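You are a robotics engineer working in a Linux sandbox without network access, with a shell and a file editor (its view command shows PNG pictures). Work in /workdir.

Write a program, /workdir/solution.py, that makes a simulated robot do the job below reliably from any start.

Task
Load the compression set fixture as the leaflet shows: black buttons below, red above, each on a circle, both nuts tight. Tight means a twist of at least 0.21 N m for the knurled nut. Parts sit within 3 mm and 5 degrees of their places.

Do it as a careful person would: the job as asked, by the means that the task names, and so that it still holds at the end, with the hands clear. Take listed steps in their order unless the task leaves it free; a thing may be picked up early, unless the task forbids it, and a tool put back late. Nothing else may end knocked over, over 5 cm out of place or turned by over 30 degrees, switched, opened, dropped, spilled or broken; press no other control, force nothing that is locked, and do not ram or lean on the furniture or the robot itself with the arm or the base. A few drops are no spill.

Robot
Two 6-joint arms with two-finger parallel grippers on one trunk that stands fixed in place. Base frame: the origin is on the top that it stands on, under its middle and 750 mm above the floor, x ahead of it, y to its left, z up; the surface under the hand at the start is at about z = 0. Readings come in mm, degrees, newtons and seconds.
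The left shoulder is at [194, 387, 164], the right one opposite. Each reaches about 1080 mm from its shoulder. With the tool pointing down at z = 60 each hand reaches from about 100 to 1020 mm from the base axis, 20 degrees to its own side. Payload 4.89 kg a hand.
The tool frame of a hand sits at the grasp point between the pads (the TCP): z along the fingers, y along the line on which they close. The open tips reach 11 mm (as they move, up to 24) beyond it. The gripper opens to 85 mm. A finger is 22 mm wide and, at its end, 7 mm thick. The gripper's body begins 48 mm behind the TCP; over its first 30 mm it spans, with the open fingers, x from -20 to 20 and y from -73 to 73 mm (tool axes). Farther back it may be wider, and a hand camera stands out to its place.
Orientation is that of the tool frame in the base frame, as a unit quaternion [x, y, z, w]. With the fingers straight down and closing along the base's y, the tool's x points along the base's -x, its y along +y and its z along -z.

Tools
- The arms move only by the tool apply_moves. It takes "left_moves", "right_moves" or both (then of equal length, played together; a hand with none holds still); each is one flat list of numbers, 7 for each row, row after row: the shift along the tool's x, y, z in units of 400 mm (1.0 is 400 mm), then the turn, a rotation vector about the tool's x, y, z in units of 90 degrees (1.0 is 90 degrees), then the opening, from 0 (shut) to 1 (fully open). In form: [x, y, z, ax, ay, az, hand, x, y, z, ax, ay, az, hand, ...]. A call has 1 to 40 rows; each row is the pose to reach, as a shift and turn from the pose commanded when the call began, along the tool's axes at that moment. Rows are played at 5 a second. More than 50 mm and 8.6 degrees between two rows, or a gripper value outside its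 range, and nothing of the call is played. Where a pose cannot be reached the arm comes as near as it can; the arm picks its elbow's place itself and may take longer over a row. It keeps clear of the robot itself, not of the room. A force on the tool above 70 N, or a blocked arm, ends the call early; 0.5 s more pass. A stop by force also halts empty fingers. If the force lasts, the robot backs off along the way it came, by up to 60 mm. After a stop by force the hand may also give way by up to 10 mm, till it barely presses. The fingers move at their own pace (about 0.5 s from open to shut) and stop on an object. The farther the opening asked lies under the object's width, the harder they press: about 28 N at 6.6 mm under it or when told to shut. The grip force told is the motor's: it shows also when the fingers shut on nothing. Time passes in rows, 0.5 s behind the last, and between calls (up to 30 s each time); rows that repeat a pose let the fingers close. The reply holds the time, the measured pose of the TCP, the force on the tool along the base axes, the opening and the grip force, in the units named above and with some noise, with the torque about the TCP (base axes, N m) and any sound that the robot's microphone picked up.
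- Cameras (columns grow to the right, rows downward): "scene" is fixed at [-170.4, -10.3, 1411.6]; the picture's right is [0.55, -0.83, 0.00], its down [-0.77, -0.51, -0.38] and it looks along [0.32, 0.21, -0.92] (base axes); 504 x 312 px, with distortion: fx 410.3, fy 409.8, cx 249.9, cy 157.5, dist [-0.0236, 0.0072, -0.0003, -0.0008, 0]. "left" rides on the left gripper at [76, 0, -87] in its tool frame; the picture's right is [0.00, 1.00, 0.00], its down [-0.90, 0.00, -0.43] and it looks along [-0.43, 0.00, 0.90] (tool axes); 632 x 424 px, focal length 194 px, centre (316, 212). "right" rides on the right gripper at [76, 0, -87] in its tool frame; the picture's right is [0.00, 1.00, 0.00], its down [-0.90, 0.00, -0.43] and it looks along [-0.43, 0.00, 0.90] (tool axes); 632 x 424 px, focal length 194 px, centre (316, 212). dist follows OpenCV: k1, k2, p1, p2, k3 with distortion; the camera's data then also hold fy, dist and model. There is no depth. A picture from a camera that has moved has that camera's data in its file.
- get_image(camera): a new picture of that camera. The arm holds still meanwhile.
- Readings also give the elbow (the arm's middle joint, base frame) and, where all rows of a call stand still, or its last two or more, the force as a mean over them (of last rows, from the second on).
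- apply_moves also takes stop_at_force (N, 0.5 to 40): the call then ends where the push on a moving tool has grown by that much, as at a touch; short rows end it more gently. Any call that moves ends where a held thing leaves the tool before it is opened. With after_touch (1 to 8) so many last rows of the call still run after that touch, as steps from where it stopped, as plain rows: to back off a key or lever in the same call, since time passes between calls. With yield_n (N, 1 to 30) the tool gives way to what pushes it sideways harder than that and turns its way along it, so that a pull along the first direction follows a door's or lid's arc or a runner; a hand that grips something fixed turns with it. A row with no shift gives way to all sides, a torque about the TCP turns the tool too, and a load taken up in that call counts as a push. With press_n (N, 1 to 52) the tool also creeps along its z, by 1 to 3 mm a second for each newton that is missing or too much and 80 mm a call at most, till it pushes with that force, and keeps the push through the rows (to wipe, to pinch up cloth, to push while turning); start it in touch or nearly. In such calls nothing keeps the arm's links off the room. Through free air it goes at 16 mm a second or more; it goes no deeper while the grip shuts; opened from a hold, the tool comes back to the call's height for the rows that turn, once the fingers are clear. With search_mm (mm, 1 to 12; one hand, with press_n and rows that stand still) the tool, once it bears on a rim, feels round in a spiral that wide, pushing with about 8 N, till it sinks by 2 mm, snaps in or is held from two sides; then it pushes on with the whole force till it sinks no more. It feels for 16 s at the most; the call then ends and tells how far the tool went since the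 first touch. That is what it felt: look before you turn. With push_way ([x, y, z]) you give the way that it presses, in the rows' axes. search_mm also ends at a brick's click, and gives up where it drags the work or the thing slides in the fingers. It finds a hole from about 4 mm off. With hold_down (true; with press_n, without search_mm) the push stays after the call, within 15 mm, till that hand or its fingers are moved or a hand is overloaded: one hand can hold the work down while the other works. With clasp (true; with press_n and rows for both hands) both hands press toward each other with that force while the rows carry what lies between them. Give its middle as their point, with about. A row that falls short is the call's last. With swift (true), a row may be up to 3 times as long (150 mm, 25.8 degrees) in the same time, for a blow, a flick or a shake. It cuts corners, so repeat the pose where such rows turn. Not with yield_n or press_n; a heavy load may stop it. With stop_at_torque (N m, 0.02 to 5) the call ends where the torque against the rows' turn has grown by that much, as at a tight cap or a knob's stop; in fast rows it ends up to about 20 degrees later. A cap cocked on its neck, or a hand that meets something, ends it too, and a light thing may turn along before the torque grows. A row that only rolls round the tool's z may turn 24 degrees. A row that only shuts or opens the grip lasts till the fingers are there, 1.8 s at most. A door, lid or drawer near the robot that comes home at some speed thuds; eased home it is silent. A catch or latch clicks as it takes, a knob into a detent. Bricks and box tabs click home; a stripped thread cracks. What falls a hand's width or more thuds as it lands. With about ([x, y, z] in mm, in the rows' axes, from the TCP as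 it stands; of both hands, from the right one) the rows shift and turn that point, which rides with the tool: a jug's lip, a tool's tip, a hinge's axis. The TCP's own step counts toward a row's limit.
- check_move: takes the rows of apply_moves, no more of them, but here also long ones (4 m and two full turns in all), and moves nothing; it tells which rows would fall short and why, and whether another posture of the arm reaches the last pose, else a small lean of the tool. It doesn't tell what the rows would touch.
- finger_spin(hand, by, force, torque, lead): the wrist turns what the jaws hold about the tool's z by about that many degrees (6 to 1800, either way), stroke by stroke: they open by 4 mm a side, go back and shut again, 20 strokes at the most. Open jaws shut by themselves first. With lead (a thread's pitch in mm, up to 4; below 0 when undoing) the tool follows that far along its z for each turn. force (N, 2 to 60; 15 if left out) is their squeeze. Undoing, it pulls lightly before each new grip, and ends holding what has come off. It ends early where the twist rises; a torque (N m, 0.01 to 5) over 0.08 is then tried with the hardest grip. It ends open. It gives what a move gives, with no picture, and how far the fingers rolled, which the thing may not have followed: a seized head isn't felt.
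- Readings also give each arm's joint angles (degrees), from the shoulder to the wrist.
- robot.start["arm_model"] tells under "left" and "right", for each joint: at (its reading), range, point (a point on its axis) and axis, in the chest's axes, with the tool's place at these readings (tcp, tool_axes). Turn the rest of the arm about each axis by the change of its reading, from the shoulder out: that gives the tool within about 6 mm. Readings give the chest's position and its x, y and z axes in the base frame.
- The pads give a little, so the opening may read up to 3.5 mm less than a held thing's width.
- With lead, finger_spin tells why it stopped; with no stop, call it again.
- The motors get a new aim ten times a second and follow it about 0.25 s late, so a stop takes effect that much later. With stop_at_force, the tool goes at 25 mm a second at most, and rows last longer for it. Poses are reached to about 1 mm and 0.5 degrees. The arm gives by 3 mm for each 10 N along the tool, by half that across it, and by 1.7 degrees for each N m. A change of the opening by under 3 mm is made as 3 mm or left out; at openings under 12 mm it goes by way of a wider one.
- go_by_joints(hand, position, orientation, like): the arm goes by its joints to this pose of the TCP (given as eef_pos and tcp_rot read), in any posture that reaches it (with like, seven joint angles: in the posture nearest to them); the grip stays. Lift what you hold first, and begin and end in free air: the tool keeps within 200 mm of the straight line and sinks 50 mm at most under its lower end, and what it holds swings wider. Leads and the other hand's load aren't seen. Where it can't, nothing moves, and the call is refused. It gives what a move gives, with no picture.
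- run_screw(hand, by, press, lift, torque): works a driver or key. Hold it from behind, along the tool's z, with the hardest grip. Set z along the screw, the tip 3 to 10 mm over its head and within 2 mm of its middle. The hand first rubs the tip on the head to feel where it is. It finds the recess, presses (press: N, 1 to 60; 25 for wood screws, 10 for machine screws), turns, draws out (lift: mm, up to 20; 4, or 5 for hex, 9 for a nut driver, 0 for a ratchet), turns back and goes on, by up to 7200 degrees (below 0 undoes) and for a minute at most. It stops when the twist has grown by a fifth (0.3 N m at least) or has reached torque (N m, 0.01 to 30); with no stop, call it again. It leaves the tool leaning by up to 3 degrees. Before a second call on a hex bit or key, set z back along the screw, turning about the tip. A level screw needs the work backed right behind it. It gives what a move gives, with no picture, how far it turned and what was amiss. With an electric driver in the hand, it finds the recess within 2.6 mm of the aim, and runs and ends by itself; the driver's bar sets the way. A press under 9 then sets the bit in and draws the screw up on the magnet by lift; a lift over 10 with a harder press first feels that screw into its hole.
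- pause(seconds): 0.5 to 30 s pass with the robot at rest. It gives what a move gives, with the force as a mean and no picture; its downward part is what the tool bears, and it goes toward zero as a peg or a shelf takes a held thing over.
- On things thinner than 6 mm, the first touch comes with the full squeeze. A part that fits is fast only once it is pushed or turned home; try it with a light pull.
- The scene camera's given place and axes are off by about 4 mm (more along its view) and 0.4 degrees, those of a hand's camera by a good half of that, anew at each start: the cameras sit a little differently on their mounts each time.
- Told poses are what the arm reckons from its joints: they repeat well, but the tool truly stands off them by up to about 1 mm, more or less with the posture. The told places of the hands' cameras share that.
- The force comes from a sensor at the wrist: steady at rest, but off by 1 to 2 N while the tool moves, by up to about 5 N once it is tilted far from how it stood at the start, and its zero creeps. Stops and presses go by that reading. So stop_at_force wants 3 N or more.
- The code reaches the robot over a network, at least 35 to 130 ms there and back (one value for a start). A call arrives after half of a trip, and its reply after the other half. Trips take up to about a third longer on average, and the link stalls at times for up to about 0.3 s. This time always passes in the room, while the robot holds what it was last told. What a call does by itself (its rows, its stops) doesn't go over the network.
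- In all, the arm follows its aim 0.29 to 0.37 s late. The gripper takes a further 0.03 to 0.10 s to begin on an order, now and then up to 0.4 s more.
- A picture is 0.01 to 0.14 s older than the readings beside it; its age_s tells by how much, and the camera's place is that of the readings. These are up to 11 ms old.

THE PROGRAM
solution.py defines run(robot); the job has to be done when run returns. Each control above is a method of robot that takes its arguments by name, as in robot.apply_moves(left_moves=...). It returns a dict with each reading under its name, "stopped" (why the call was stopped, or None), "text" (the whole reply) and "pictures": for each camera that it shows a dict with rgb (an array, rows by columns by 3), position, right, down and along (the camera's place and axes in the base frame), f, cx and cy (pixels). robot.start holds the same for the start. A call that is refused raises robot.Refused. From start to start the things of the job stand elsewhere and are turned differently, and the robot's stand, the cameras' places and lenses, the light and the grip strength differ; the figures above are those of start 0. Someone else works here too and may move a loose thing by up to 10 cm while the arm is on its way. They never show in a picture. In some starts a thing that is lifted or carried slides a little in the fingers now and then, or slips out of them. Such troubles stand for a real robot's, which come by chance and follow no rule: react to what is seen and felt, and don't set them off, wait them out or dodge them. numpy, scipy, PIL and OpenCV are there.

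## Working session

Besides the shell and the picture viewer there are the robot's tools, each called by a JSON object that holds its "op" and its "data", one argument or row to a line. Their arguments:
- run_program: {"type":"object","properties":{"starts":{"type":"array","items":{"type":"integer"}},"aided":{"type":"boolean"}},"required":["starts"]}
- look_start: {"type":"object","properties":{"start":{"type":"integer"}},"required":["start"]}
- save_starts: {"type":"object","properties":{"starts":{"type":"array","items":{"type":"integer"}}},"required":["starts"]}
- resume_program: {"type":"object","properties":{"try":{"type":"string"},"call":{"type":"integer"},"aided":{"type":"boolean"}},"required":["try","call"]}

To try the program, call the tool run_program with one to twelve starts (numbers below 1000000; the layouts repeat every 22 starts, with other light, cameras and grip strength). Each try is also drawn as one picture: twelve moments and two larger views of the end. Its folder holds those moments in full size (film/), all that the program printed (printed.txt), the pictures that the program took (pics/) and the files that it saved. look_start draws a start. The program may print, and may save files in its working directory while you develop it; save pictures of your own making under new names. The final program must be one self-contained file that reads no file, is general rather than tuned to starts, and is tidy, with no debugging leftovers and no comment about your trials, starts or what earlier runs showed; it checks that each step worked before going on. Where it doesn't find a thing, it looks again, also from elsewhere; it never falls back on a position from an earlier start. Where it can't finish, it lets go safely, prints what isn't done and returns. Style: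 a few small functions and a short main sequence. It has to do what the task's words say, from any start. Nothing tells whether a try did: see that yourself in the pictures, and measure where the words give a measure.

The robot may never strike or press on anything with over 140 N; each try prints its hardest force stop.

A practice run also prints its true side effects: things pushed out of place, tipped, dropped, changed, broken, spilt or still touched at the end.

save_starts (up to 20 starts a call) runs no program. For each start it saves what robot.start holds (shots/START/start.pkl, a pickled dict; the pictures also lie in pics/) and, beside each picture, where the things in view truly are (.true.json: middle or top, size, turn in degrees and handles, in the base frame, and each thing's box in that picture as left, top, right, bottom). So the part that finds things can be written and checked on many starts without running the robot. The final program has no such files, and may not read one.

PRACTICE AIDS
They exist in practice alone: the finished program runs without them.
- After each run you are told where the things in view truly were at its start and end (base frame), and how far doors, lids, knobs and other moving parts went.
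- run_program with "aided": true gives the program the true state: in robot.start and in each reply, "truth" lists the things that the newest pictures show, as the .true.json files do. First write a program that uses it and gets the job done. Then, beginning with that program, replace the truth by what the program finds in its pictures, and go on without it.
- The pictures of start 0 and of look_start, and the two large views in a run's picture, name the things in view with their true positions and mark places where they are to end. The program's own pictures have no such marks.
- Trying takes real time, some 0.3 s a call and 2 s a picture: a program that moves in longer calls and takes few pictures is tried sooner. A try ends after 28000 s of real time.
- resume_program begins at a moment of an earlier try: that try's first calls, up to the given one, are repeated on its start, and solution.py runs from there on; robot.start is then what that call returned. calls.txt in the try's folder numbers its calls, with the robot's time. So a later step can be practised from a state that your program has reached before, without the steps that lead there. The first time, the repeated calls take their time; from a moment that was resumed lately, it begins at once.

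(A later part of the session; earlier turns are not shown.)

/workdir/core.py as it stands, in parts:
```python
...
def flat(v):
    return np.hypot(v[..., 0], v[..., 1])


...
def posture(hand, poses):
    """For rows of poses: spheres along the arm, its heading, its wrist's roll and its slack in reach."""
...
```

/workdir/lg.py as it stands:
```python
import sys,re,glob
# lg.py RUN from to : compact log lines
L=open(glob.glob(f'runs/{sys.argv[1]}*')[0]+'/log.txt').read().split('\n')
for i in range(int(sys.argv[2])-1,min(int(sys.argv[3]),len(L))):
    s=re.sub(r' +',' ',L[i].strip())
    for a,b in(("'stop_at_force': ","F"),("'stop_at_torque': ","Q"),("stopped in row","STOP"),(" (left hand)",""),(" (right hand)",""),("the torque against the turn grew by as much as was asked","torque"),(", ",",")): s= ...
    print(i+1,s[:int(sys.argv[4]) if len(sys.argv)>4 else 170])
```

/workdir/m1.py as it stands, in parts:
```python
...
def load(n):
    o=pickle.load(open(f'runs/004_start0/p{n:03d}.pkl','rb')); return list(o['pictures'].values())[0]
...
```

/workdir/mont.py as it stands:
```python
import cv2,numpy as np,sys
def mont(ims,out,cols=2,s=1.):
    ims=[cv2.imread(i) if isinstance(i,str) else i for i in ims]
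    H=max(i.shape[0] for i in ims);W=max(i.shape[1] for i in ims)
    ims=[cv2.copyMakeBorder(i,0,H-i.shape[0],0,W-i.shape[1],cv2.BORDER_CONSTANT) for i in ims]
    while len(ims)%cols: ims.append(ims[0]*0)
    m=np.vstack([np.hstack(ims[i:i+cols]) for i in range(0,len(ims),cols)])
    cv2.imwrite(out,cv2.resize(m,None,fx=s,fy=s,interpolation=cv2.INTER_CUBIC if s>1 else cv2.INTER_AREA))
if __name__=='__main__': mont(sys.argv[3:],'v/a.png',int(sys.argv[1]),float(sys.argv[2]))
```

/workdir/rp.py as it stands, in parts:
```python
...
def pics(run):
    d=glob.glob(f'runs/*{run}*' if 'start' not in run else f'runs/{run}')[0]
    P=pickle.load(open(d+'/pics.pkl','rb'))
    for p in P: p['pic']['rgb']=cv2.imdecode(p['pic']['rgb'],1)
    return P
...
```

```bash
cd /workdir; python3 lg.py 017_start23 52 150 150; python3 lg.py 017_start23 1225 1285 190
```

```text
52 #60 t90 l16 [309.7,613.5,125.0] [17.5 0.1 0.1] F [0.2,0.2,0.1] T [-0.03,0.01,0.0] w 85.1 0.1
53 #61 pic 16
54 #63 t94 l16 [309.7,613.5,124.7] [108. 0.1 0.1] F [-0.2,0.3,0.0] T [-0.05,-0.02,-0.01] w 85.1 0.1
55 #64 pic 17
56 #66 t98 l16 [309.9,614.7,124.8] [-162.3 0.1 0.4] F [-0.1,-0.2,-0.2] T [0.03,-0.02,-0.02] w 85.1 0.1
57 #67 pic 18
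58 #69 t100 l5 [310.4,612.8,200.2] [-161.8 -0.1 -0.4] F [0.1,0.2,-0.4] T [-0.02,-0.01,0.0] w 85.1 0.0
59 #70 pic 19
60 > adjust_camera list6 platen[309.85 613.91 14. ]y94.3 -> ([ 0.26 -0.44 0.59 0.01 -0.1 -0.07],platen[309.64 613.52 14. ]y94.3)
61 < calibrate None
62 > fetch (ring,-76.00,17.00)
63 > hover right list8
64 > park left
65 #72 t106 l14 [-28.9,823.1,333.6] [178.9 0.3 -0.3] F [0.0,0.0,-0.1] T [0.02,0.01,-0.01] w 85.1 0.1
66 #73 t109 l13 [-351.0,670.4,431.9] [164.9 -0.1 0.2] F [0.1,0.5,-1.0] T [-0.06,0.0,-0.01] w 85.1 0.0
67 < park None
68 #75 t115 r24 [440.2,334.9,103.8] [ 30.1 -12. -0.1] F [-0.2,-0.5,0.6] T [0.07,-0.04,0.01] w 35.7 0.0
69 < hover [454.85 344.19 27.24 30. -12. 0. ]
70 > look_closely right ring[456.51 345.14 0. ]y0.0
71 #76 pic 20
72 < look_closely ring[456.2 345.9 0. ]y0.0
73 > hover right ([454.55 344.94 27.24 30. -12. 0. ]) -> [454.55 344.94 27.24 30. -12. 0. ]
74 #77 t116 r4 [450.0,341.8,53.0] [ 30.1 -12. -0.1] F [-0.5,0.0,0.7] T [0.02,-0.09,-0.01] w 35.7 0.0
75 #78 t119 r8 {F8} [454.1,345.7,27.0] [ 30.1 -12. -0.1] F [-0.5,-0.2,0.9] T [0.01,-0.08,-0.01] w 35.7 0.1
76 #79 t120 r4 [454.1,345.7,27.0] [ 30.1 -12. -0.1] F [-0.5,0.4,0.9] T [-0.06,-0.08,-0.02] w 23.2 22.9
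77 #80 t122 r4 [440.7,336.1,105.8] [ 29.5 -11.9 0.4] F [-0.1,0.2,-0.3] T [0.0,-0.05,-0.03] w 23.2 22.2
78 < fetch (right,(-12.00,0.00))
79 > deliver (ring,-76.00,17.00) right (-12.00,0.00)
80 > hover right ([188.77 439.2 44. 183.55 -11.98 -0.13],[188.72 438.7 44. 168.55 -11.98 -0.13],[188.54 438.24 44. 153.55 -11.98 -0.13],[188.25 437.83 44
81 #81 check right hand would fal (row 31: the arm would meet the robot's body; short by 40.0 mm and 0.0 degrees; another po
82 #82 check right hand would fal (row 34: the arm would meet the robot's body; short by 40.0 mm and 0.0 degrees; another po
83 #83 check right hand would fal (row 34: the arm would meet the robot's body; short by 40.0 mm and 0.0 degrees; another po
84 #84 check right hand would fal (row 31: the arm would meet the other arm; short by 64.0 mm and 0.0 degrees; another postu
85 #85 check right hand would fal (row 37: the arm would meet the other arm; short by 64.0 mm and 0.0 degrees; another postu
86 #86 check right hand would fal (row 37: the arm would meet the other arm; short by 64.0 mm and 0.0 degrees; another postu
87 #87 check right hand would fal (row 29: the arm would meet the other arm; short by 68.0 mm and 0.0 degrees; another postu
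88 #88 check right hand would fal (row 34: the arm would meet the other arm; short by 68.0 mm and 0.0 degrees; another postu
89 #89 check right hand would fal (row 36: the arm would meet the other arm; short by 68.0 mm and 0.0 degrees; another postu
90 #90 check right hand would fal (row 24: the arm would meet the robot's body; short by 14.0 mm and 0.0 degrees; no clear p
91 #91 check right hand would fal (row 29: the arm would meet the robot's body; short by 14.0 mm and 0.0 degrees; no clear p
92 #92 check right hand would fal (row 31: the arm would meet the robot's body; short by 14.0 mm and 0.0 degrees; no clear p
93 < hover None
94 !! TROUBLE the seat of a ring cannot be reached
95 > regroup
96 #93 t125 r6 {F25} [440.6,336.0,124.5] [ 29.5 -11.9 0.4] F [0.0,0.3,-0.4] T [-0.04,-0.05,-0.03] w 23.2 22.2
97 > set_aside right
98 > hover right ([418.6 328.69 27. 45.03 -11.98 -0.13],[418.31 329.09 27. 30.03 -11.98 -0.13],[418.99 328.37 27. 60.03 -11.98 -0.13])
99 #95 t128 r7 [407.1,317.0,105.6] [ 45.2 -11.8 -0.3] F [0.1,-0.1,-0.2] T [0.01,-0.03,0.0] w 23.2 22.0
100 < hover [418.6 328.69 27. 45.03 -11.98 -0.13]
101 > see_held_platen right -> None
102 #96 t129 r4 [418.9,328.7,48.5] [ 45.2 -12.3 -0.1] F [-0.2,-0.1,0.2] T [-0.01,-0.08,0.02] w 23.2 22.5
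103 > lower right [418.6 328.69 27. 45.03 -11.98 -0.13]
104 #97 t131 r5 {F8} [418.1,329.0,39.2] [ 44.7 -11.8 -0.3] F [-0.2,-0.1,0.3] T [-0.01,-0.06,-0.01] w 23.2 22.7
105 #98 t134 r13 {F5} [418.7,328.3,27.1] [ 45.2 -12.2 -0.2] F [0.3,0.0,0.6] T [0.04,-0.02,0.03] w 23.2 22.0 STOP 12: force; the commanded pose now lies on
106 < lower None
107 #99 t136 r4 [418.7,328.3,27.0] [ 45.2 -12.2 -0.2] F [0.0,-0.3,0.4] T [0.03,-0.02,0.04] w 34.6 0.0
108 #100 t137 r4 [406.6,316.3,105.4] [ 45.2 -12.2 -0.2] F [-0.1,-0.1,-0.4] T [0.06,-0.06,-0.01] w 34.6 0.1
109 < set_aside None
110 #101 pic 21
111 < regroup None
112 > fetch (ring,-76.00,17.00)
113 > hover right list8
114 #103 t141 r7 [420.4,330.1,105.4] [45.2 -0.3 0. ] F [-0.1,0.1,0.2] T [-0.03,-0.03,0.01] w 34.6 0.1
115 < hover [420.42 330.09 25.47 45. 0. 0. ]
116 > look_closely right ring[420.42 330.09 0. ]y0.0
117 #104 pic 22
118 < look_closely ring[420.3 329.84 0. ]y0.0
119 > hover right ([420.3 329.84 25.47 45. 0. 0. ]) -> [420.3 329.84 25.47 45. 0. 0. ]
120 #105 t143 r4 [420.3,329.7,52.0] [44.7 0.2 -0.2] F [-0.1,0.1,0.6] T [-0.02,-0.03,0.01] w 34.6 0.0
121 #106 t146 r8 {F8} [420.2,330.2,25.2] [45.1 0.1 0.3] F [0.1,-0.2,0.5] T [0.01,0.01,0.02] w 34.6 0.1
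122 #107 t147 r4 [420.2,330.2,25.3] [45.1 0.1 0.3] F [0.1,0.1,0.7] T [0.0,0.01,0.02] w 23.2 22.9
123 #108 t149 r4 [419.9,329.4,105.2] [45.2 -0.2 -0.2] F [-0.2,0.0,-0.8] T [0.0,-0.04,-0.03] w 23.2 22.2
124 < fetch (right,(0.00,0.00))
125 > deliver (ring,-76.00,17.00) right (0.00,0.00)
126 > hover right list5
127 #109 check right hand would fal (row 18: the arm would meet the robot's body; short by 10.0 mm and 5.0 degrees; no clear p
128 #110 check right hand would fal (row 26: the arm would meet the robot's body; short by 25.0 mm and 0.0 degrees; no clear p
129 #111 check right hand would fal (row 27: the arm would meet the other arm; short by 20.0 mm and 0.0 degrees; no clear post
130 #112 check right hand would fal (row 20: the arm would meet the robot's body; short by 12.0 mm and 6.0 degrees; no clear p
131 #113 check right hand would fal (row 27: the arm would meet the robot's body; short by 25.0 mm and 0.0 degrees; no clear p
132 #114 check right hand would fal (row 27: the arm would meet the other arm; short by 23.0 mm and 0.0 degrees; no clear post
133 #115 check right hand would fal (row 22: the arm would meet the robot's body; short by 13.0 mm and 7.0 degrees; no clear p
134 #116 check right hand would fal (row 27: the arm would meet the robot's body; short by 25.0 mm and 0.0 degrees; no clear p
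135 #117 check right hand would fal (row 27: the arm would meet the other arm; short by 23.0 mm and 0.0 degrees; no clear post
136 #118 check right hand would fal (row 24: the arm would meet the robot's body; short by 3.0 mm and 2.0 degrees; no clear po
137 #119 check right hand would fal (row 27: the arm would meet the robot's body; short by 25.0 mm and 0.0 degrees; no clear p
138 #120 check right hand would fal (row 28: the arm would meet the other arm; short by 15.0 mm and 0.0 degrees; no clear post
139 #121 check right hand would fal (row 16: the arm would meet the robot's body; short by 8.0 mm and 3.0 degrees; no clear po
140 #122 check right hand would fal (row 24: the arm would meet the robot's body; short by 25.0 mm and 0.0 degrees; no clear p
141 #123 check right hand would fal (row 27: the arm would meet the other arm; short by 23.0 mm and 0.0 degrees; no clear post
142 < hover None
143 !! TROUBLE the seat of a ring cannot be reached
144 > regroup
145 #124 t152 r6 {F25} [420.1,329.4,124.5] [45.2 -0.2 -0.2] F [0.2,0.1,-0.7] T [-0.01,0.01,-0.02] w 23.2 22.7
146 > set_aside right
147 > hover right ([420.23 330.04 25.3 45. 0.12 0.3 ],[420.21 330.1 25.3 60. 0.12 0.3 ],[420.23 329.98 25.3 30. 0.12 0.3 ])
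148 #126 t154 r4 [420.6,330.2,105.7] [45. 0. 0.3] F [0.2,0.2,-0.2] T [-0.02,0.04,0.01] w 23.2 23.0
149 < hover [420.23 330.04 25.3 45. 0.12 0.3 ]
150 > see_held_platen right -> None
1225 < regroup None
1226 > fetch (nut,-76.00,66.00)
1227 > hover left list8
1228 > park right
1229 #779 t1069 r13 [506.2,-19.0,275.1] [20.5 -5.4 0.3] F [-0.5,0.7,-0.5] T [-0.08,-0.1,-0.04] w 42.6 0.0
1230 #780 t1073 r13 [436.8,-284.9,400.5] [ 0.1 0. -0.1] F [-0.1,0.8,-0.9] T [-0.1,-0.01,-0.02] w 42.6 0.1
1231 < park None
1232 #782 t1077 l16 [182.7,836.6,248.9] [120.6 21.1 -0.2] F [-0.3,0.2,0.2] T [-0.05,-0.01,-0.01] w 42.9 0.1
1233 #783 t1080 l15 [433.4,568.3,93.2] [89.8 36.1 -0.1] F [0.2,0.5,0.6] T [-0.07,0.02,-0.01] w 42.9 0.0
1234 < hover [433.78 522.44 26.95 90. 36. 0. ]
1235 > look_closely left nut[433.78 515.11 0. ]y0.0
1236 #784 pic 106
1237 < look_closely nut[433.94 515.47 0. ]y0.0
1238 > hover left ([433.94 522.8 26.95 90. 36. 0. ]) -> [433.94 522.8 26.95 90. 36. 0. ]
1239 #785 t1082 l4 [433.8,538.7,48.1] [89.8 36.1 -0.1] F [0.2,0.7,0.0] T [-0.13,-0.02,-0.02] w 42.9 0.1
1240 #786 t1085 l8 {F8} [433.7,522.4,26.6] [90.4 36.2 -0. ] F [0.0,1.0,0.7] T [-0.1,-0.01,-0.01] w 42.9 0.0
1241 #787 t1086 l4 [433.7,522.5,26.6] [90.4 36.2 -0. ] F [-0.2,0.5,0.8] T [-0.03,-0.05,0.03] w 31.9 21.8
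1242 #788 t1088 l4 [434.5,569.5,92.1] [90.1 35.6 0.4] F [0.0,0.6,-0.4] T [-0.1,-0.03,-0.03] w 31.9 22.2
1243 < fetch (left,(36.00,0.00))
1244 > deliver (nut,-76.00,66.00) left (36.00,0.00)
1245 > hover left ([192.73 441.6 92.6 18.75 36.23 -0.03],[193.09 439.8 92.6 3.75 36.23 -0.03],[192.98 437.97 92.6 -11.25 36.23 -0.03],[191.92 443.24 92.6 33.75 36.23 -0.03])
1246 #790 t1092 l15 [237.6,457.1,156.6] [18.3 36.5 -0.3] F [-1.4,0.4,-0.7] T [-0.12,-0.22,0.14] w 31.9 22.7
1247 < hover [192.73 441.6 92.6 18.75 36.23 -0.03]
1248 #791 pic 107
1249 > see_fixture -> base[209.98 367.25 0. ]y-71.2
1250 > hover left ([192.18 441.48 92.6 18.74 36.23 -0.03],[192.54 439.69 92.6 3.74 36.23 -0.03],[192.42 437.86 92.6 -11.26 36.23 -0.03],[191.36 443.13 92.6 33.74 36.23 -0.03]) -> [192.18 441.48 9
1251 > start_nut left nut[185.53 439.21 66. ]y-71.2 [192.18 441.48 92.6 18.74 36.23 -0.03]
1252 > stroke_angle left nut[185.53 439.21 66. ]y-71.2 [192.18 441.48 92.6 18.74 36.23 -0.03]
1253 #794 check left hand would fall (row 9: the arm would meet the robot's body; short by 1.0 mm and 4.0 degrees; another post
1254 < stroke_angle 45
1255 #799 t1094 l4 [192.5,441.2,106.4] [18.9 35.7 -0.2] F [-1.2,0.5,-0.1] T [-0.12,-0.25,0.13] w 31.9 22.6
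1256 #800 t1098 l20 {F6} [192.8,441.2,93.9] [19.2 36.2 0.1] F [-1.2,0.5,0.3] T [-0.17,-0.24,0.17] w 31.9 22.6 STOP 15: force; the commanded pose now lies on the row's line,as far along as the too
1257 #801 t1099 l8 {F6} [192.8,441.1,93.9] [18.7 36.1 0.2] F [-1.1,0.5,0.4] T [-0.14,-0.24,0.17] w 31.9 22.6 STOP 4: force; the commanded pose now lies on the row's line,as far along as the tool 
1258 #802 t1102 l9 {'press_n': 4,'push_way': [-0.5893855223655133,-0.0023249369495906835,0.8078485629708771]} [192.1,436.0,93.6] [-26.5 36.2 0.1] F [-1.8,0.1,3.9] T [-0.13,-0.18,0.07] w 31.9 22.0
1259 #803 t1103 l10 {F9} [192.1,436.0,93.6] [-26.4 36. 0.1] F [-1.2,1.0,-0.2] T [-0.18,-0.22,0.1] w 31.9 22.9 STOP 5: force; the commanded pose now lies on the row's line,as far along as the tool
1260 < start_nut None
1261 #804 t1105 l4 [192.0,436.0,93.6] [-26.4 36. 0.1] F [-1.5,0.6,0.6] T [-0.16,-0.23,0.07] w 43.3 0.1
1262 #805 t1106 l4 [232.4,416.2,155.7] [-26.4 36. 0.1] F [-2.0,-0.1,0.4] T [-0.05,-0.27,0.0] w 43.3 0.0
1263 > inspect left ()
1264 #806 pic 108 ([211.0,367.0,34.0],-71.0) ([375.0,376.0,9.0],-89.0) ([186.0,439.0,76.0],91.0)
1265 > see_fixture -> False
1266 < inspect None
1267 < deliver None
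1268 > fetch (nut,76.00,66.00)
1269 > hover right list8
1270 > park left
1271 #808 t1111 l18 [212.3,673.5,264.5] [50.2 22. -0.4] F [-1.3,0.2,0.4] T [-0.07,-0.19,0.11] w 43.3 0.1 the left upper arm leant on something,up to 66 N hardest press of base,trunk or arm so far
1272 !! TROUBLE the arm was stopped on its way
1273 > regroup
1274 #809 t1113 l4 [212.4,673.4,264.8] [50.1 22. -0.4] F [-0.9,0.5,0.2] T [-0.12,-0.13,0.09] w 54.0 0.1 the left upper arm leant on something,up to 31 N hardest press of base,trunk or arm so far:
1275 #810 t1114 l3 [212.4,673.4,264.8] [50.1 22. -0.4] F [-0.9,0.6,0.3] T [-0.12,-0.13,0.1] w 54.0 0.1 the left upper arm leant on something,up to 24 N hardest press of base,trunk or arm so far: 
1276 #811 pic 109 ([210.0,368.0,34.0],-72.0) ([375.0,376.0,9.0],-89.0) ([186.0,440.0,76.0],91.0)
1277 < regroup None
1278 > fetch (nut,76.00,66.00)
1279 > hover right list8
1280 > park left
1281 #813 t1117 l22 [210.2,676.7,266.3] [51.2 21.7 -0.3] F [-0.8,0.3,0.3] T [-0.08,-0.14,0.06] w 54.0 0.1 the left upper arm leant on something,up to 75 N hardest press of base,trunk or arm so fa
1282 !! TROUBLE the arm was stopped on its way
1283 > regroup
1284 #814 t1119 l4 [210.1,676.5,265.9] [51.1 21.7 -0.2] F [-1.2,0.2,0.3] T [-0.06,-0.2,0.07] w 65.4 0.0 the left upper arm leant on something,up to 31 N hardest press of base,trunk or arm so far:
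1285 #815 t1120 l3 [210.1,676.5,265.9] [51.1 21.7 -0.2] F [-0.7,0.2,0.2] T [-0.05,-0.13,0.04] w 65.4 0.0 the left upper arm leant on something,up to 31 N hardest press of base,trunk or arm so far
```

```bash
cd /workdir
python3 - <<'E'
from core import *
import pickle
np.set_printoptions(suppress=True,precision=1,linewidth=200)
p=np.array([[212.3,673.5,264.5,50.2,22,-0.4],[210.2,676.7,266.3,51.2,21.7,0],[232.4,416.2,155.7,-26.4,36,0]])
s,h,r,sl=posture('left',p); print(h); print(s[0,:7])
print(s[0,0,:2]-[186,439], flat(s[0,0,:2]-[186,439]))
st=pickle.load(open('shots/1/start.pkl','rb')); print(st['arm_model']['left'])
E
grep -n "> fetch\|< fetch" runs/017_start23/log.txt | cut -c1-60 | awk '/> fetch/{a=$3} /< fetch/{printf "%s%s ", a,$3}'; python3 lg.py 017_start23 1285 1335 260 | grep -v "park\|regroup\|hover\|fetch" | tail -12; ls runs/017_start23/film
```

```text
[77.5 78.  13.3]
[[190.8 391.  164.   62. ]
 [186.5 371.3 231.9  62. ]
 [182.1 351.6 299.8  62. ]
 [177.7 331.8 367.7  62. ]
 [173.4 312.1 435.6  62. ]
 [169.  292.4 503.4  62. ]
 [164.6 272.6 571.3  62. ]]
[  4.8 -48. ] 48.209097471640206
{'at': [-75.73, -14.04, 0.0, 107.7, 93.66, 90.0, -75.73], 'range': [[-170.0, 170.0], [-95.0, 112.0], [0.0, 0.0], [2.0, 164.0], [-66.0, 273.0], [-170.0, 170.0], [-175.0, 175.0]], 'point': [[60.0, 420.0, 0.0], [193.7, 386.0, 0.0], [193.7, 386.0, 0.0], [41.4, 318.4, 412.3], [137.8, 697.5, 387.3], [260.9, 666.2, 387.3], [285.5, 763.1, 287.3]], 'axis': [[0.0, 0.0, -1.0], [-0.9692, 0.2464, 0.0], [0.0, 0.0, 0.0], [-0.9692, 0.2464, 0.0], [0.9692, -0.2464, 0.0], [0.2464, 0.9692, 0.0], [0.0, -0.0001, 1.0]], 'slides': [False, False, False, False, False, False, False], 'tcp': [285.5, 763.1, 145.3], 'tool_axes': [[-1.0, 0.0, 0.0], [0.0, 1.0, 0.0001], [0.0, 0.0001, -1.0]]}
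(ring,-76.00,17.00)(right,(-12.00,0.00)) (ring,-76.00,17.00)(right,(0.00,0.00)) (ring,-76.00,17.00)(right,(36.00,0.00)) (ring,-76.00,17.00)(right,(-24.00,0.00)) (ring,-76.00,17.00)(right,(24.00,0.00)) (ring,-76.00,17.00)(left,(36.00,0.00)) (ring,76.00,17.00)(left,(12.00,0.00)) (ring,76.00,17.00)(left,(12.00,0.00)) (black,-40.00,17.00)(right,(0.00,0.00)) (black,-40.00,17.00)(right,(-12.00,0.00)) (black,0.00,17.00)(right,(0.00,0.00)) (black,40.00,17.00)(right,(0.00,0.00)) (platen,0.00,29.50)(left,(24.00,0.00)) (ring,-76.00,37.50)(right,(-12.00,0.00)) (ring,-76.00,37.50)(right,(0.00,0.00)) (ring,-76.00,37.50)(right,(36.00,0.00)) (ring,-76.00,37.50)(right,(-24.00,0.00)) (ring,-76.00,37.50)(right,(24.00,0.00)) (ring,-76.00,37.50)(left,(36.00,0.00)) (ring,76.00,37.50)(left,(12.00,0.00)) (red,-40.00,37.50)(right,(0.00,0.00)) (red,0.00,37.50)(right,(0.00,0.00)) (red,40.00,37.50)(right,(0.00,0.00)) (platen,0.00,50.00)(left,(24.00,0.00)) (nut,-76.00,66.00)(right,(0.00,0.00)) (nut,-76.00,66.00)(right,(-12.00,0.00)) (nut,-76.00,66.00)(left,(36.00,0.00)) 1314 #829 t1135 l4 [205.4,682.9,266.8] [53.1 21.7 -0.5] F [-1.0,0.5,0.2] T [-0.13,-0.18,0.11] w 85.1 0.1 the left upper arm leant on something,up to 64 N hardest press of base,trunk or arm so far: 76 N stops so far: 5
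1315 #830 t1136 l3 [205.4,682.9,266.8] [53.2 21.6 -0.5] F [-1.0,0.4,0.1] T [-0.11,-0.17,0.1] w 85.1 0.0 the left upper arm leant on something,up to 62 N hardest press of base,trunk or arm so far: 76 N stops so far: 5
1316 #831 pic 113 ([206.0,371.0,34.0],-74.0) ([375.0,376.0,9.0],-89.0) ([185.0,444.0,76.0],92.0)
1321 #833 t1139 l22 [205.2,684.1,267.4] [53.6 21.5 -0.5] F [-0.8,0.6,0.1] T [-0.12,-0.12,0.08] w 85.1 0.0 the left upper arm leant on something,up to 79 N hardest press of base,trunk or arm so far: 78 N stops so far: 6 STOP 2: the arm was blocked (upper arm on some
1322 !! TROUBLE the arm was stopped on its way
1324 #834 t1141 l4 [205.2,684.1,267.5] [53.6 21.5 -0.5] F [-0.5,0.6,0.0] T [-0.13,-0.07,0.07] w 85.1 0.1 the left upper arm leant on something,up to 61 N hardest press of base,trunk or arm so far: 78 N stops so far: 6
1325 #835 t1142 l3 [205.2,684.1,267.5] [53.6 21.5 -0.5] F [-0.4,0.7,0.0] T [-0.12,-0.09,0.06] w 85.1 0.1 the left upper arm leant on something,up to 58 N hardest press of base,trunk or arm so far: 78 N stops so far: 6
1326 #836 pic 114 ([205.0,371.0,34.0],-75.0) ([375.0,376.0,9.0],-89.0) ([185.0,444.0,76.0],92.0)
1331 #838 t1145 l22 [205.3,684.6,267.1] [53.8 21.4 -0.5] F [-1.2,0.5,0.3] T [-0.12,-0.2,0.07] w 85.1 0.0 the left upper arm leant on something,up to 79 N hardest press of base,trunk or arm so far: 78 N stops so far: 7 STOP 2: the arm was blocked (upper arm on somet
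1332 !! TROUBLE the arm was stopped on its way
1334 #839 t1147 l4 [205.6,684.4,266.9] [53.4 21.5 -0.6] F [-0.9,0.6,-0.2] T [-0.13,-0.16,0.07] w 85.1 0.1 the left upper arm leant on something,up to 58 N hardest press of base,trunk or arm so far: 78 N stops so far: 7
1335 #840 t1148 l3 [205.6,684.4,266.9] [53.4 21.5 -0.6] F [-0.7,0.9,0.4] T [-0.16,-0.14,0.07] w 85.1 0.0 the left upper arm leant on something,up to 47 N hardest press of base,trunk or arm so far: 78 N stops so far: 7
00_0s.png
01_35s.png
02_80s.png
03_137s.png
04_194s.png
05_278s.png
06_387s.png
07_535s.png
08_699s.png
09_869s.png
10_1018s.png
11_1154s.png
```

View /workdir/runs/017_start23/film.png

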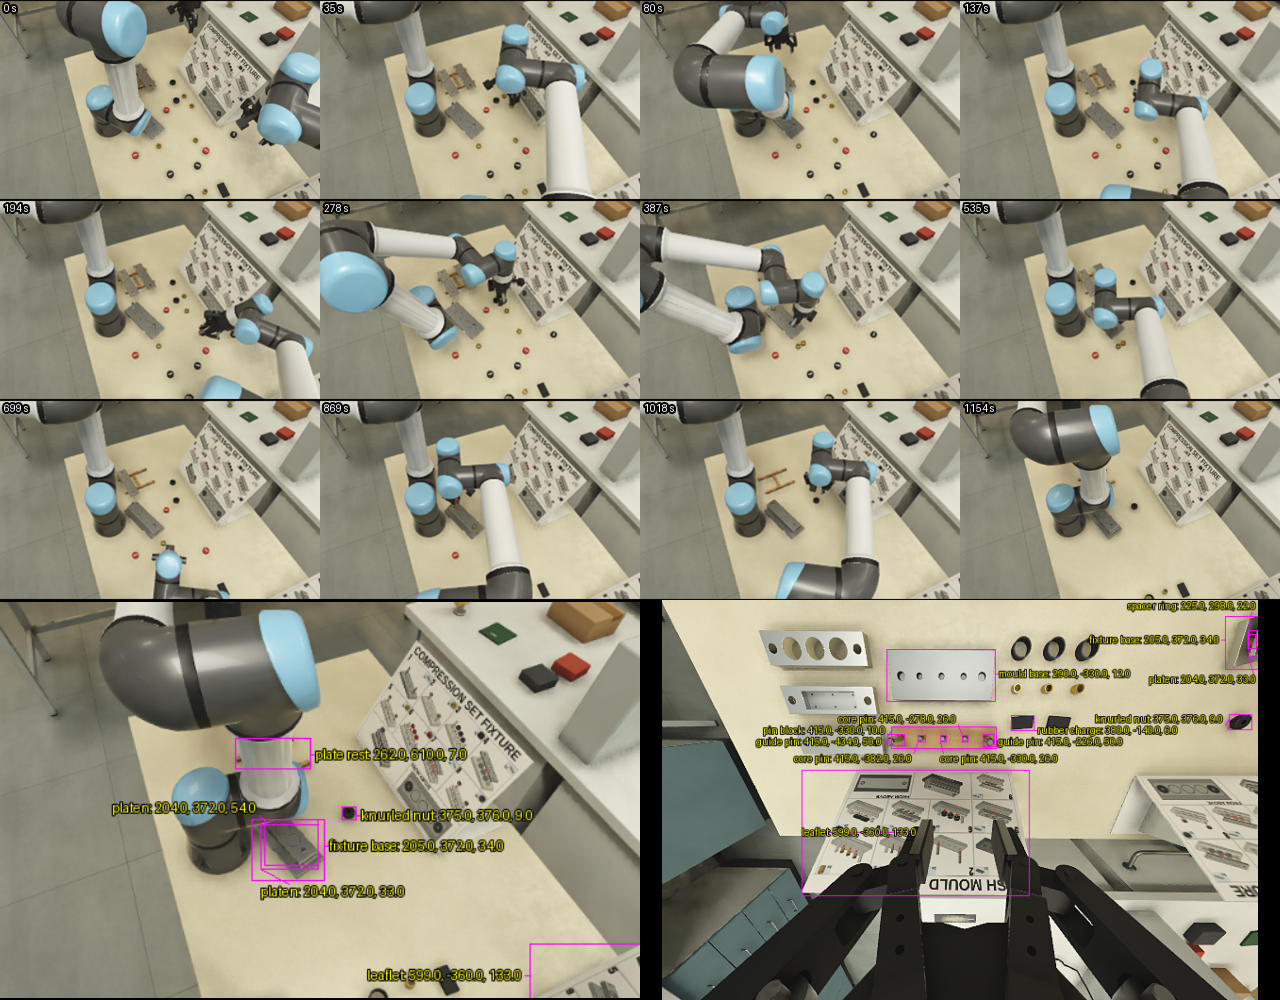

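```bash
cd /workdir; python3 lg.py 017_start30 604 660 170; python3 lg.py 017_start30 466 520 130 | grep -v "check"
```

```text
604 #363 pic 71 ([138.0,194.0,34.0],13.0) ([409.0,419.0,9.0],30.0) ([64.0,177.0,75.0],58.0)
605 > see_fixture -> base[137.29 194.32 0. ]y12.9
606 < inspect None
607 < deliver None
608 > fetch (nut,76.00,66.00)
609 > hover right list8
610 #365 t600 r20 [417.6,404.0,106.5] [-59.8 12.1 0.3] F [-0.3,1.5,-0.6] T [-0.23,-0.01,0.05] w 42.4 0.0
611 < hover [409.41 417.28 26.74 -60. 12. 0. ]
612 > look_closely right nut[408.51 418.85 0. ]y0.0
613 #366 pic 72 ([138.0,194.0,34.0],13.0) ([409.0,419.0,9.0],30.0) ([64.0,177.0,75.0],58.0)
614 < look_closely nut[409.18 419.38 0. ]y0.0
615 > hover right ([410.08 417.81 26.74 -60. 12. 0. ]) -> [410.08 417.81 26.74 -60. 12. 0. ]
616 #367 t602 r4 [412.0,412.7,52.8] [-59.8 12. 0.1] F [-0.3,1.1,-0.8] T [-0.16,-0.01,0.05] w 42.4 0.1
617 #368 t604 r8 {F8} [411.2,416.4,37.9] [-59.8 12. -0. ] F [-0.8,1.6,0.5] T [-0.2,0.01,0.04] w 42.4 0.6 STOP 6: force; the commanded pose now lies on the row's line,as far a
618 !! TROUBLE something is in the fingers' way
619 > regroup
620 #369 t606 r4 [411.2,416.2,37.6] [-60.4 11.9 -0. ] F [-0.8,1.0,-0.9] T [-0.14,-0.08,0.03] w 53.3 0.0
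621 #370 t607 r4 [419.6,401.3,115.5] [-60.4 11.9 -0. ] F [-0.8,0.9,-1.0] T [-0.12,-0.08,0.01] w 53.3 0.0
622 #371 pic 73 ([138.0,194.0,34.0],13.0) ([409.0,419.0,9.0],30.0) ([64.0,177.0,75.0],58.0)
623 < regroup None
624 > fetch (nut,76.00,66.00)
625 > hover right list8
626 #373 t610 r5 [419.0,403.3,105.3] [-59.8 12. -0. ] F [-0.6,1.1,-0.4] T [-0.17,-0.08,0.03] w 43.2 0.1
627 < hover [410.14 417.62 26.74 -60. 12. 0. ]
628 > look_closely right nut[409.24 419.19 0. ]y0.0
629 #374 pic 74 ([138.0,194.0,34.0],13.0) ([409.0,419.0,9.0],30.0) ([64.0,177.0,75.0],58.0)
630 < look_closely nut[409.19 419.42 0. ]y0.0
631 > hover right ([410.09 417.85 26.74 -60. 12. 0. ]) -> [410.09 417.85 26.74 -60. 12. 0. ]
632 #375 t612 r4 [412.0,412.7,52.1] [-59.8 12. -0. ] F [-0.3,1.1,-0.8] T [-0.16,-0.02,0.04] w 43.2 0.1
633 #376 t614 r8 {F8} [411.1,416.9,37.8] [-59.8 12. -0.1] F [-0.7,1.3,0.7] T [-0.14,0.02,0.03] w 43.7 0.8 STOP 6: force; the commanded pose now lies on the row's line,as far 
634 !! TROUBLE something is in the fingers' way
635 > regroup
636 #377 t615 r4 [411.2,416.7,37.4] [-59.8 12. -0.1] F [0.1,1.1,-0.8] T [-0.15,0.03,0.05] w 54.3 0.0
637 #378 t617 r4 [419.4,401.5,115.5] [-59.8 12. -0.1] F [-0.1,1.3,-1.4] T [-0.16,0.02,0.04] w 54.3 0.0
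638 #379 pic 75 ([138.0,194.0,34.0],13.0) ([409.0,419.0,9.0],30.0) ([64.0,177.0,75.0],58.0)
639 < regroup None
640 > fetch (nut,76.00,66.00)
641 > hover right list8
642 #381 t623 r22 [396.2,406.9,105.3] [ 44.7 -12.1 -0.1] F [-0.4,-0.4,0.2] T [0.04,-0.06,0.01] w 43.7 0.1
643 < hover [407.87 418.04 26.74 45. -12. 0. ]
644 > look_closely right nut[409.15 419.32 0. ]y0.0
645 #382 pic 76 ([138.0,194.0,34.0],13.0) ([409.0,419.0,9.0],30.0) ([64.0,177.0,75.0],58.0)
646 < look_closely nut[409.14 419.47 0. ]y0.0
647 > hover right ([407.87 418.2 26.74 45. -12. 0. ]) -> [407.87 418.2 26.74 45. -12. 0. ]
648 #383 t625 r4 [404.2,414.3,52.0] [ 45.3 -12. -0.1] F [-0.9,-0.3,0.0] T [0.02,-0.12,-0.01] w 43.7 0.1
649 #384 t627 r8 {F8} [407.2,418.1,26.5] [ 44.6 -11.8 0.3] F [-0.8,-0.8,0.1] T [0.08,-0.11,0.01] w 43.7 0.1
650 #385 t629 r4 [407.2,418.1,26.6] [ 44.6 -11.8 0.3] F [-0.6,-0.6,-0.2] T [0.08,-0.09,0.02] w 30.7 18.6
651 #386 t630 r4 [396.3,406.3,105.6] [ 45.3 -12.4 -0.2] F [-0.3,-1.1,-1.8] T [0.14,-0.05,0.01] w 30.7 18.7
652 < fetch (right,(-12.00,0.00))
653 > deliver (nut,76.00,66.00) right (-12.00,0.00)
654 > hover right list19
655 #388 t635 r17 [223.9,199.2,171.3] [132.4 -11.8 0.6] F [-1.1,1.5,-1.3] T [-0.22,-0.13,0.04] w 30.7 18.6
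656 < hover [213.06 209.66 92.6 132.85 -11.77 0.26]
657 #389 pic 77 ([138.0,194.0,34.0],13.0) ([223.0,201.0,154.0],117.0) ([64.0,177.0,75.0],58.0)
658 > see_fixture -> base[137.96 194.49 0. ]y12.9
659 > hover right list19
660 #391 t637 r6 [227.9,201.4,171.2] [148.1 -11.9 0.3] F [-0.9,1.5,-1.6] T [-0.21,-0.09,0.06] w 30.7 18.7
466 > see_fixture -> base[137.89 194.68 0. ]y13.0
467 < inspect None
468 < deliver None
469 > fetch (platen,0.00,50.00)
470 > hover right ([209.09 412.91 39.16 -82.16 36. 0. ])
471 #285 t486 r24 [215.6,366.3,104.1] [-82.1 35.8 0.1] F [-0.2,2.6,-1.6] T [-0.22,0.01,0.04] w 60.8 0.1
472 < hover [209.09 412.91 39.16 -82.16 36. 0. ]
473 > look_closely right platen[208.27 418.88 14. ]y97.8
474 #286 pic 60
475 < look_closely platen[204.79 419.88 13.83]y-82.1
476 > hover right ([205.62 413.92 32.49 -82.09 36. 0. ])
480 < hover None
481 !! TROUBLE a platen cannot be reached
482 > regroup
483 #290 t488 r4 [215.6,366.3,104.2] [-82.1 35.8 0.1] F [-0.4,2.2,-1.7] T [-0.17,-0.02,0.02] w 72.0 0.1
484 #291 t490 r4 [220.6,327.8,157.0] [-82.1 35.9 0.1] F [0.2,3.0,-2.2] T [-0.21,0.07,0.05] w 72.0 0.1
485 #292 pic 61
486 < regroup None
487 > fetch (platen,0.00,50.00)
488 > hover right ([205.47 414.17 38.35 -82.07 36. 0. ])
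492 < hover None
493 > hover right ([206.08 409.79 37.08 -82.07 48. 0. ])
497 < hover None
498 > hover right ([205.47 414.17 38.35 97.93 -36. 0. ])
502 < hover None
503 > hover right ([214.49 349.47 37.76 -82.07 12. 0. ],[214.12 352.14 37.76 97.93 12. 0. ])
504 #303 t494 r8 [217.2,333.6,116.2] [-82.1 12.1 0.3] F [-0.5,1.3,-0.3] T [-0.2,-0.06,0.02] w 60.8 0.1
505 < hover [214.49 349.47 37.76 -82.07 12. 0. ]
506 > look_closely right platen[204.64 420.13 13.18]y97.9
507 #304 pic 62
508 < look_closely platen[204.89 420.01 13.93]y-82.1
509 > hover right ([214.73 349.35 38.51 -82.15 12. 0. ]) -> [214.73 349.35 38.51 -82.15 12. 0. ]
510 #305 t496 r4 [214.5,343.6,64.5] [-82.1 12. -0.4] F [-0.6,0.7,-0.2] T [-0.11,-0.08,0.01] w 60.8 0.0
511 #306 t498 r8 {F8} [215.3,349.2,38.7] [-82.1 12.1 0.3] F [-1.0,0.5,0.0] T [-0.1,-0.12,0.0] w 60.8 0.0
512 #307 t500 r4 [215.4,349.3,38.9] [-82.1 12.1 0.3] F [-0.2,0.9,1.7] T [0.03,0.17,-0.03] w 49.9 23.8
513 > draw_out right
514 #308 t503 r12 {F20} [264.4,355.9,38.8] [-81.8 12.1 0.3] F [-1.9,2.0,1.6] T [-0.21,0.04,0.08] w 49.9 23.7
515 #309 t505 r4 [264.8,356.0,38.4] [-81.8 12.1 0.3] F [-0.3,1.0,-0.6] T [-0.16,-0.03,0.02] w 60.8 0.1
516 < draw_out None
517 !! TROUBLE a platen lies too near the robot to be lifted
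518 > regroup
519 #310 t506 r4 [264.8,356.0,38.3] [-81.8 12.1 0.3] F [-0.6,0.6,-1.0] T [-0.1,-0.07,0.01] w 72.0 0.1
520 #311 t508 r4 [266.9,340.2,116.2] [-81.8 12.1 0.3] F [-0.1,1.1,-1.0] T [-0.15,0.01,0.0] w 72.0 0.1
```

```bash
cd /workdir; python3 rp.py 017_start30 full 2 0.9 62 63 64 72; python3 - <<'E'
import pickle
P=pickle.load(open('runs/017_start30/pics.pkl','rb'))
for i,p in enumerate(P):
    r=[(t['centre'],t['yaw'],t['size']) for t in p['truth'] or [] if 'rest' in t['name']]
    if r: print(i,r)
E
```

```text
0 [([253.0, 426.0, 7.0], -82.0, [112.0, 170.0, 14.0])]
1 [([253.0, 426.0, 7.0], -82.0, [112.0, 170.0, 14.0])]
2 [([253.0, 426.0, 7.0], -82.0, [112.0, 170.0, 14.0])]
6 [([253.0, 426.0, 7.0], -82.0, [112.0, 170.0, 14.0])]
8 [([253.0, 426.0, 7.0], -82.0, [112.0, 170.0, 14.0])]
9 [([253.0, 426.0, 7.0], -82.0, [112.0, 170.0, 14.0])]
10 [([253.0, 426.0, 7.0], -82.0, [112.0, 170.0, 14.0])]
11 [([253.0, 426.0, 7.0], -82.0, [112.0, 170.0, 14.0])]
12 [([253.0, 426.0, 7.0], -82.0, [112.0, 170.0, 14.0])]
13 [([253.0, 426.0, 7.0], -82.0, [112.0, 170.0, 14.0])]
14 [([253.0, 426.0, 7.0], -82.0, [112.0, 170.0, 14.0])]
15 [([253.0, 426.0, 7.0], -82.0, [112.0, 170.0, 14.0])]
16 [([253.0, 426.0, 7.0], -82.0, [112.0, 170.0, 14.0])]
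17 [([253.0, 426.0, 7.0], -82.0, [112.0, 170.0, 14.0])]
18 [([253.0, 426.0, 7.0], -82.0, [112.0, 170.0, 14.0])]
19 [([253.0, 426.0, 7.0], -82.0, [112.0, 170.0, 14.0])]
21 [([253.0, 426.0, 7.0], -82.0, [112.0, 170.0, 14.0])]
22 [([253.0, 426.0, 7.0], -82.0, [112.0, 170.0, 14.0])]
24 [([253.0, 426.0, 7.0], -82.0, [112.0, 170.0, 14.0])]
25 [([253.0, 426.0, 7.0], -82.0, [112.0, 170.0, 14.0])]
27 [([253.0, 426.0, 7.0], -82.0, [112.0, 170.0, 14.0])]
28 [([253.0, 426.0, 7.0], -82.0, [112.0, 170.0, 14.0])]
30 [([253.0, 426.0, 7.0], -82.0, [112.0, 170.0, 14.0])]
31 [([253.0, 426.0, 7.0], -82.0, [112.0, 170.0, 14.0])]
32 [([253.0, 426.0, 7.0], -82.0, [112.0, 170.0, 14.0])]
33 [([253.0, 426.0, 7.0], -82.0, [112.0, 170.0, 14.0])]
35 [([253.0, 426.0, 7.0], -82.0, [112.0, 170.0, 14.0])]
36 [([253.0, 426.0, 7.0], -82.0, [112.0, 170.0, 14.0])]
37 [([253.0, 426.0, 7.0], -82.0, [112.0, 170.0, 14.0])]
38 [([253.0, 427.0, 7.0], -82.0, [112.0, 170.0, 14.0])]
39 [([253.0, 427.0, 7.0], -82.0, [112.0, 170.0, 14.0])]
40 [([253.0, 427.0, 7.0], -82.0, [112.0, 170.0, 14.0])]
41 [([253.0, 427.0, 7.0], -82.0, [112.0, 170.0, 14.0])]
42 [([253.0, 427.0, 7.0], -82.0, [112.0, 170.0, 14.0])]
43 [([253.0, 427.0, 7.0], -82.0, [112.0, 170.0, 14.0])]
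44 [([253.0, 427.0, 7.0], -82.0, [112.0, 170.0, 14.0])]
45 [([253.0, 427.0, 7.0], -82.0, [112.0, 170.0, 14.0])]
47 [([253.0, 427.0, 7.0], -82.0, [112.0, 170.0, 14.0])]
48 [([253.0, 427.0, 7.0], -82.0, [112.0, 170.0, 14.0])]
50 [([253.0, 427.0, 7.0], -82.0, [112.0, 170.0, 14.0])]
51 [([253.0, 427.0, 7.0], -82.0, [112.0, 170.0, 14.0])]
52 [([253.0, 427.0, 7.0], -82.0, [112.0, 170.0, 14.0])]
54 [([253.0, 427.0, 7.0], -82.0, [112.0, 170.0, 14.0])]
55 [([253.0, 427.0, 7.0], -82.0, [112.0, 170.0, 14.0])]
56 [([253.0, 427.0, 7.0], -82.0, [112.0, 170.0, 14.0])]
58 [([253.0, 427.0, 7.0], -82.0, [112.0, 170.0, 14.0])]
59 [([253.0, 427.0, 7.0], -82.0, [112.0, 170.0, 14.0])]
60 [([253.0, 427.0, 7.0], -82.0, [112.0, 170.0, 14.0])]
61 [([253.0, 427.0, 7.0], -82.0, [112.0, 170.0, 14.0])]
62 [([253.0, 427.0, 7.0], -82.0, [112.0, 170.0, 14.0])]
63 [([302.0, 433.0, 7.0], -82.0, [112.0, 170.0, 14.0])]
64 [([302.0, 433.0, 7.0], -82.0, [112.0, 170.0, 14.0])]
65 [([302.0, 433.0, 7.0], -82.0, [112.0, 170.0, 14.0])]
66 [([302.0, 433.0, 7.0], -82.0, [112.0, 170.0, 14.0])]
67 [([302.0, 433.0, 7.0], -82.0, [112.0, 170.0, 14.0])]
68 [([302.0, 433.0, 7.0], -82.0, [112.0, 170.0, 14.0])]
70 [([302.0, 433.0, 7.0], -82.0, [112.0, 170.0, 14.0])]
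71 [([302.0, 433.0, 7.0], -82.0, [112.0, 170.0, 14.0])]
72 [([302.0, 433.0, 7.0], -82.0, [112.0, 170.0, 14.0])]
73 [([302.0, 434.0, 7.0], -82.0, [112.0, 170.0, 14.0])]
74 [([302.0, 434.0, 7.0], -82.0, [112.0, 170.0, 14.0])]
75 [([301.0, 435.0, 7.0], -82.0, [112.0, 170.0, 14.0])]
76 [([301.0, 435.0, 7.0], -82.0, [112.0, 170.0, 14.0])]
77 [([301.0, 435.0, 7.0], -82.0, [112.0, 170.0, 14.0])]
78 [([301.0, 435.0, 7.0], -82.0, [112.0, 170.0, 14.0])]
79 [([301.0, 435.0, 7.0], -82.0, [112.0, 170.0, 14.0])]
80 [([301.0, 435.0, 7.0], -82.0, [112.0, 170.0, 14.0])]
81 [([301.0, 435.0, 7.0], -82.0, [112.0, 170.0, 14.0])]
82 [([301.0, 435.0, 7.0], -82.0, [112.0, 170.0, 14.0])]
83 [([301.0, 435.0, 7.0], -82.0, [112.0, 170.0, 14.0])]
84 [([301.0, 435.0, 7.0], -82.0, [112.0, 170.0, 14.0])]
85 [([301.0, 435.0, 7.0], -82.0, [112.0, 170.0, 14.0])]
86 [([301.0, 435.0, 7.0], -82.0, [112.0, 170.0, 14.0])]
87 [([301.0, 435.0, 7.0], -82.0, [112.0, 170.0, 14.0])]
88 [([301.0, 435.0, 7.0], -82.0, [112.0, 170.0, 14.0])]
89 [([301.0, 435.0, 7.0], -82.0, [112.0, 170.0, 14.0])]
90 [([301.0, 435.0, 7.0], -82.0, [112.0, 170.0, 14.0])]
91 [([301.0, 435.0, 7.0], -82.0, [112.0, 170.0, 14.0])]
```

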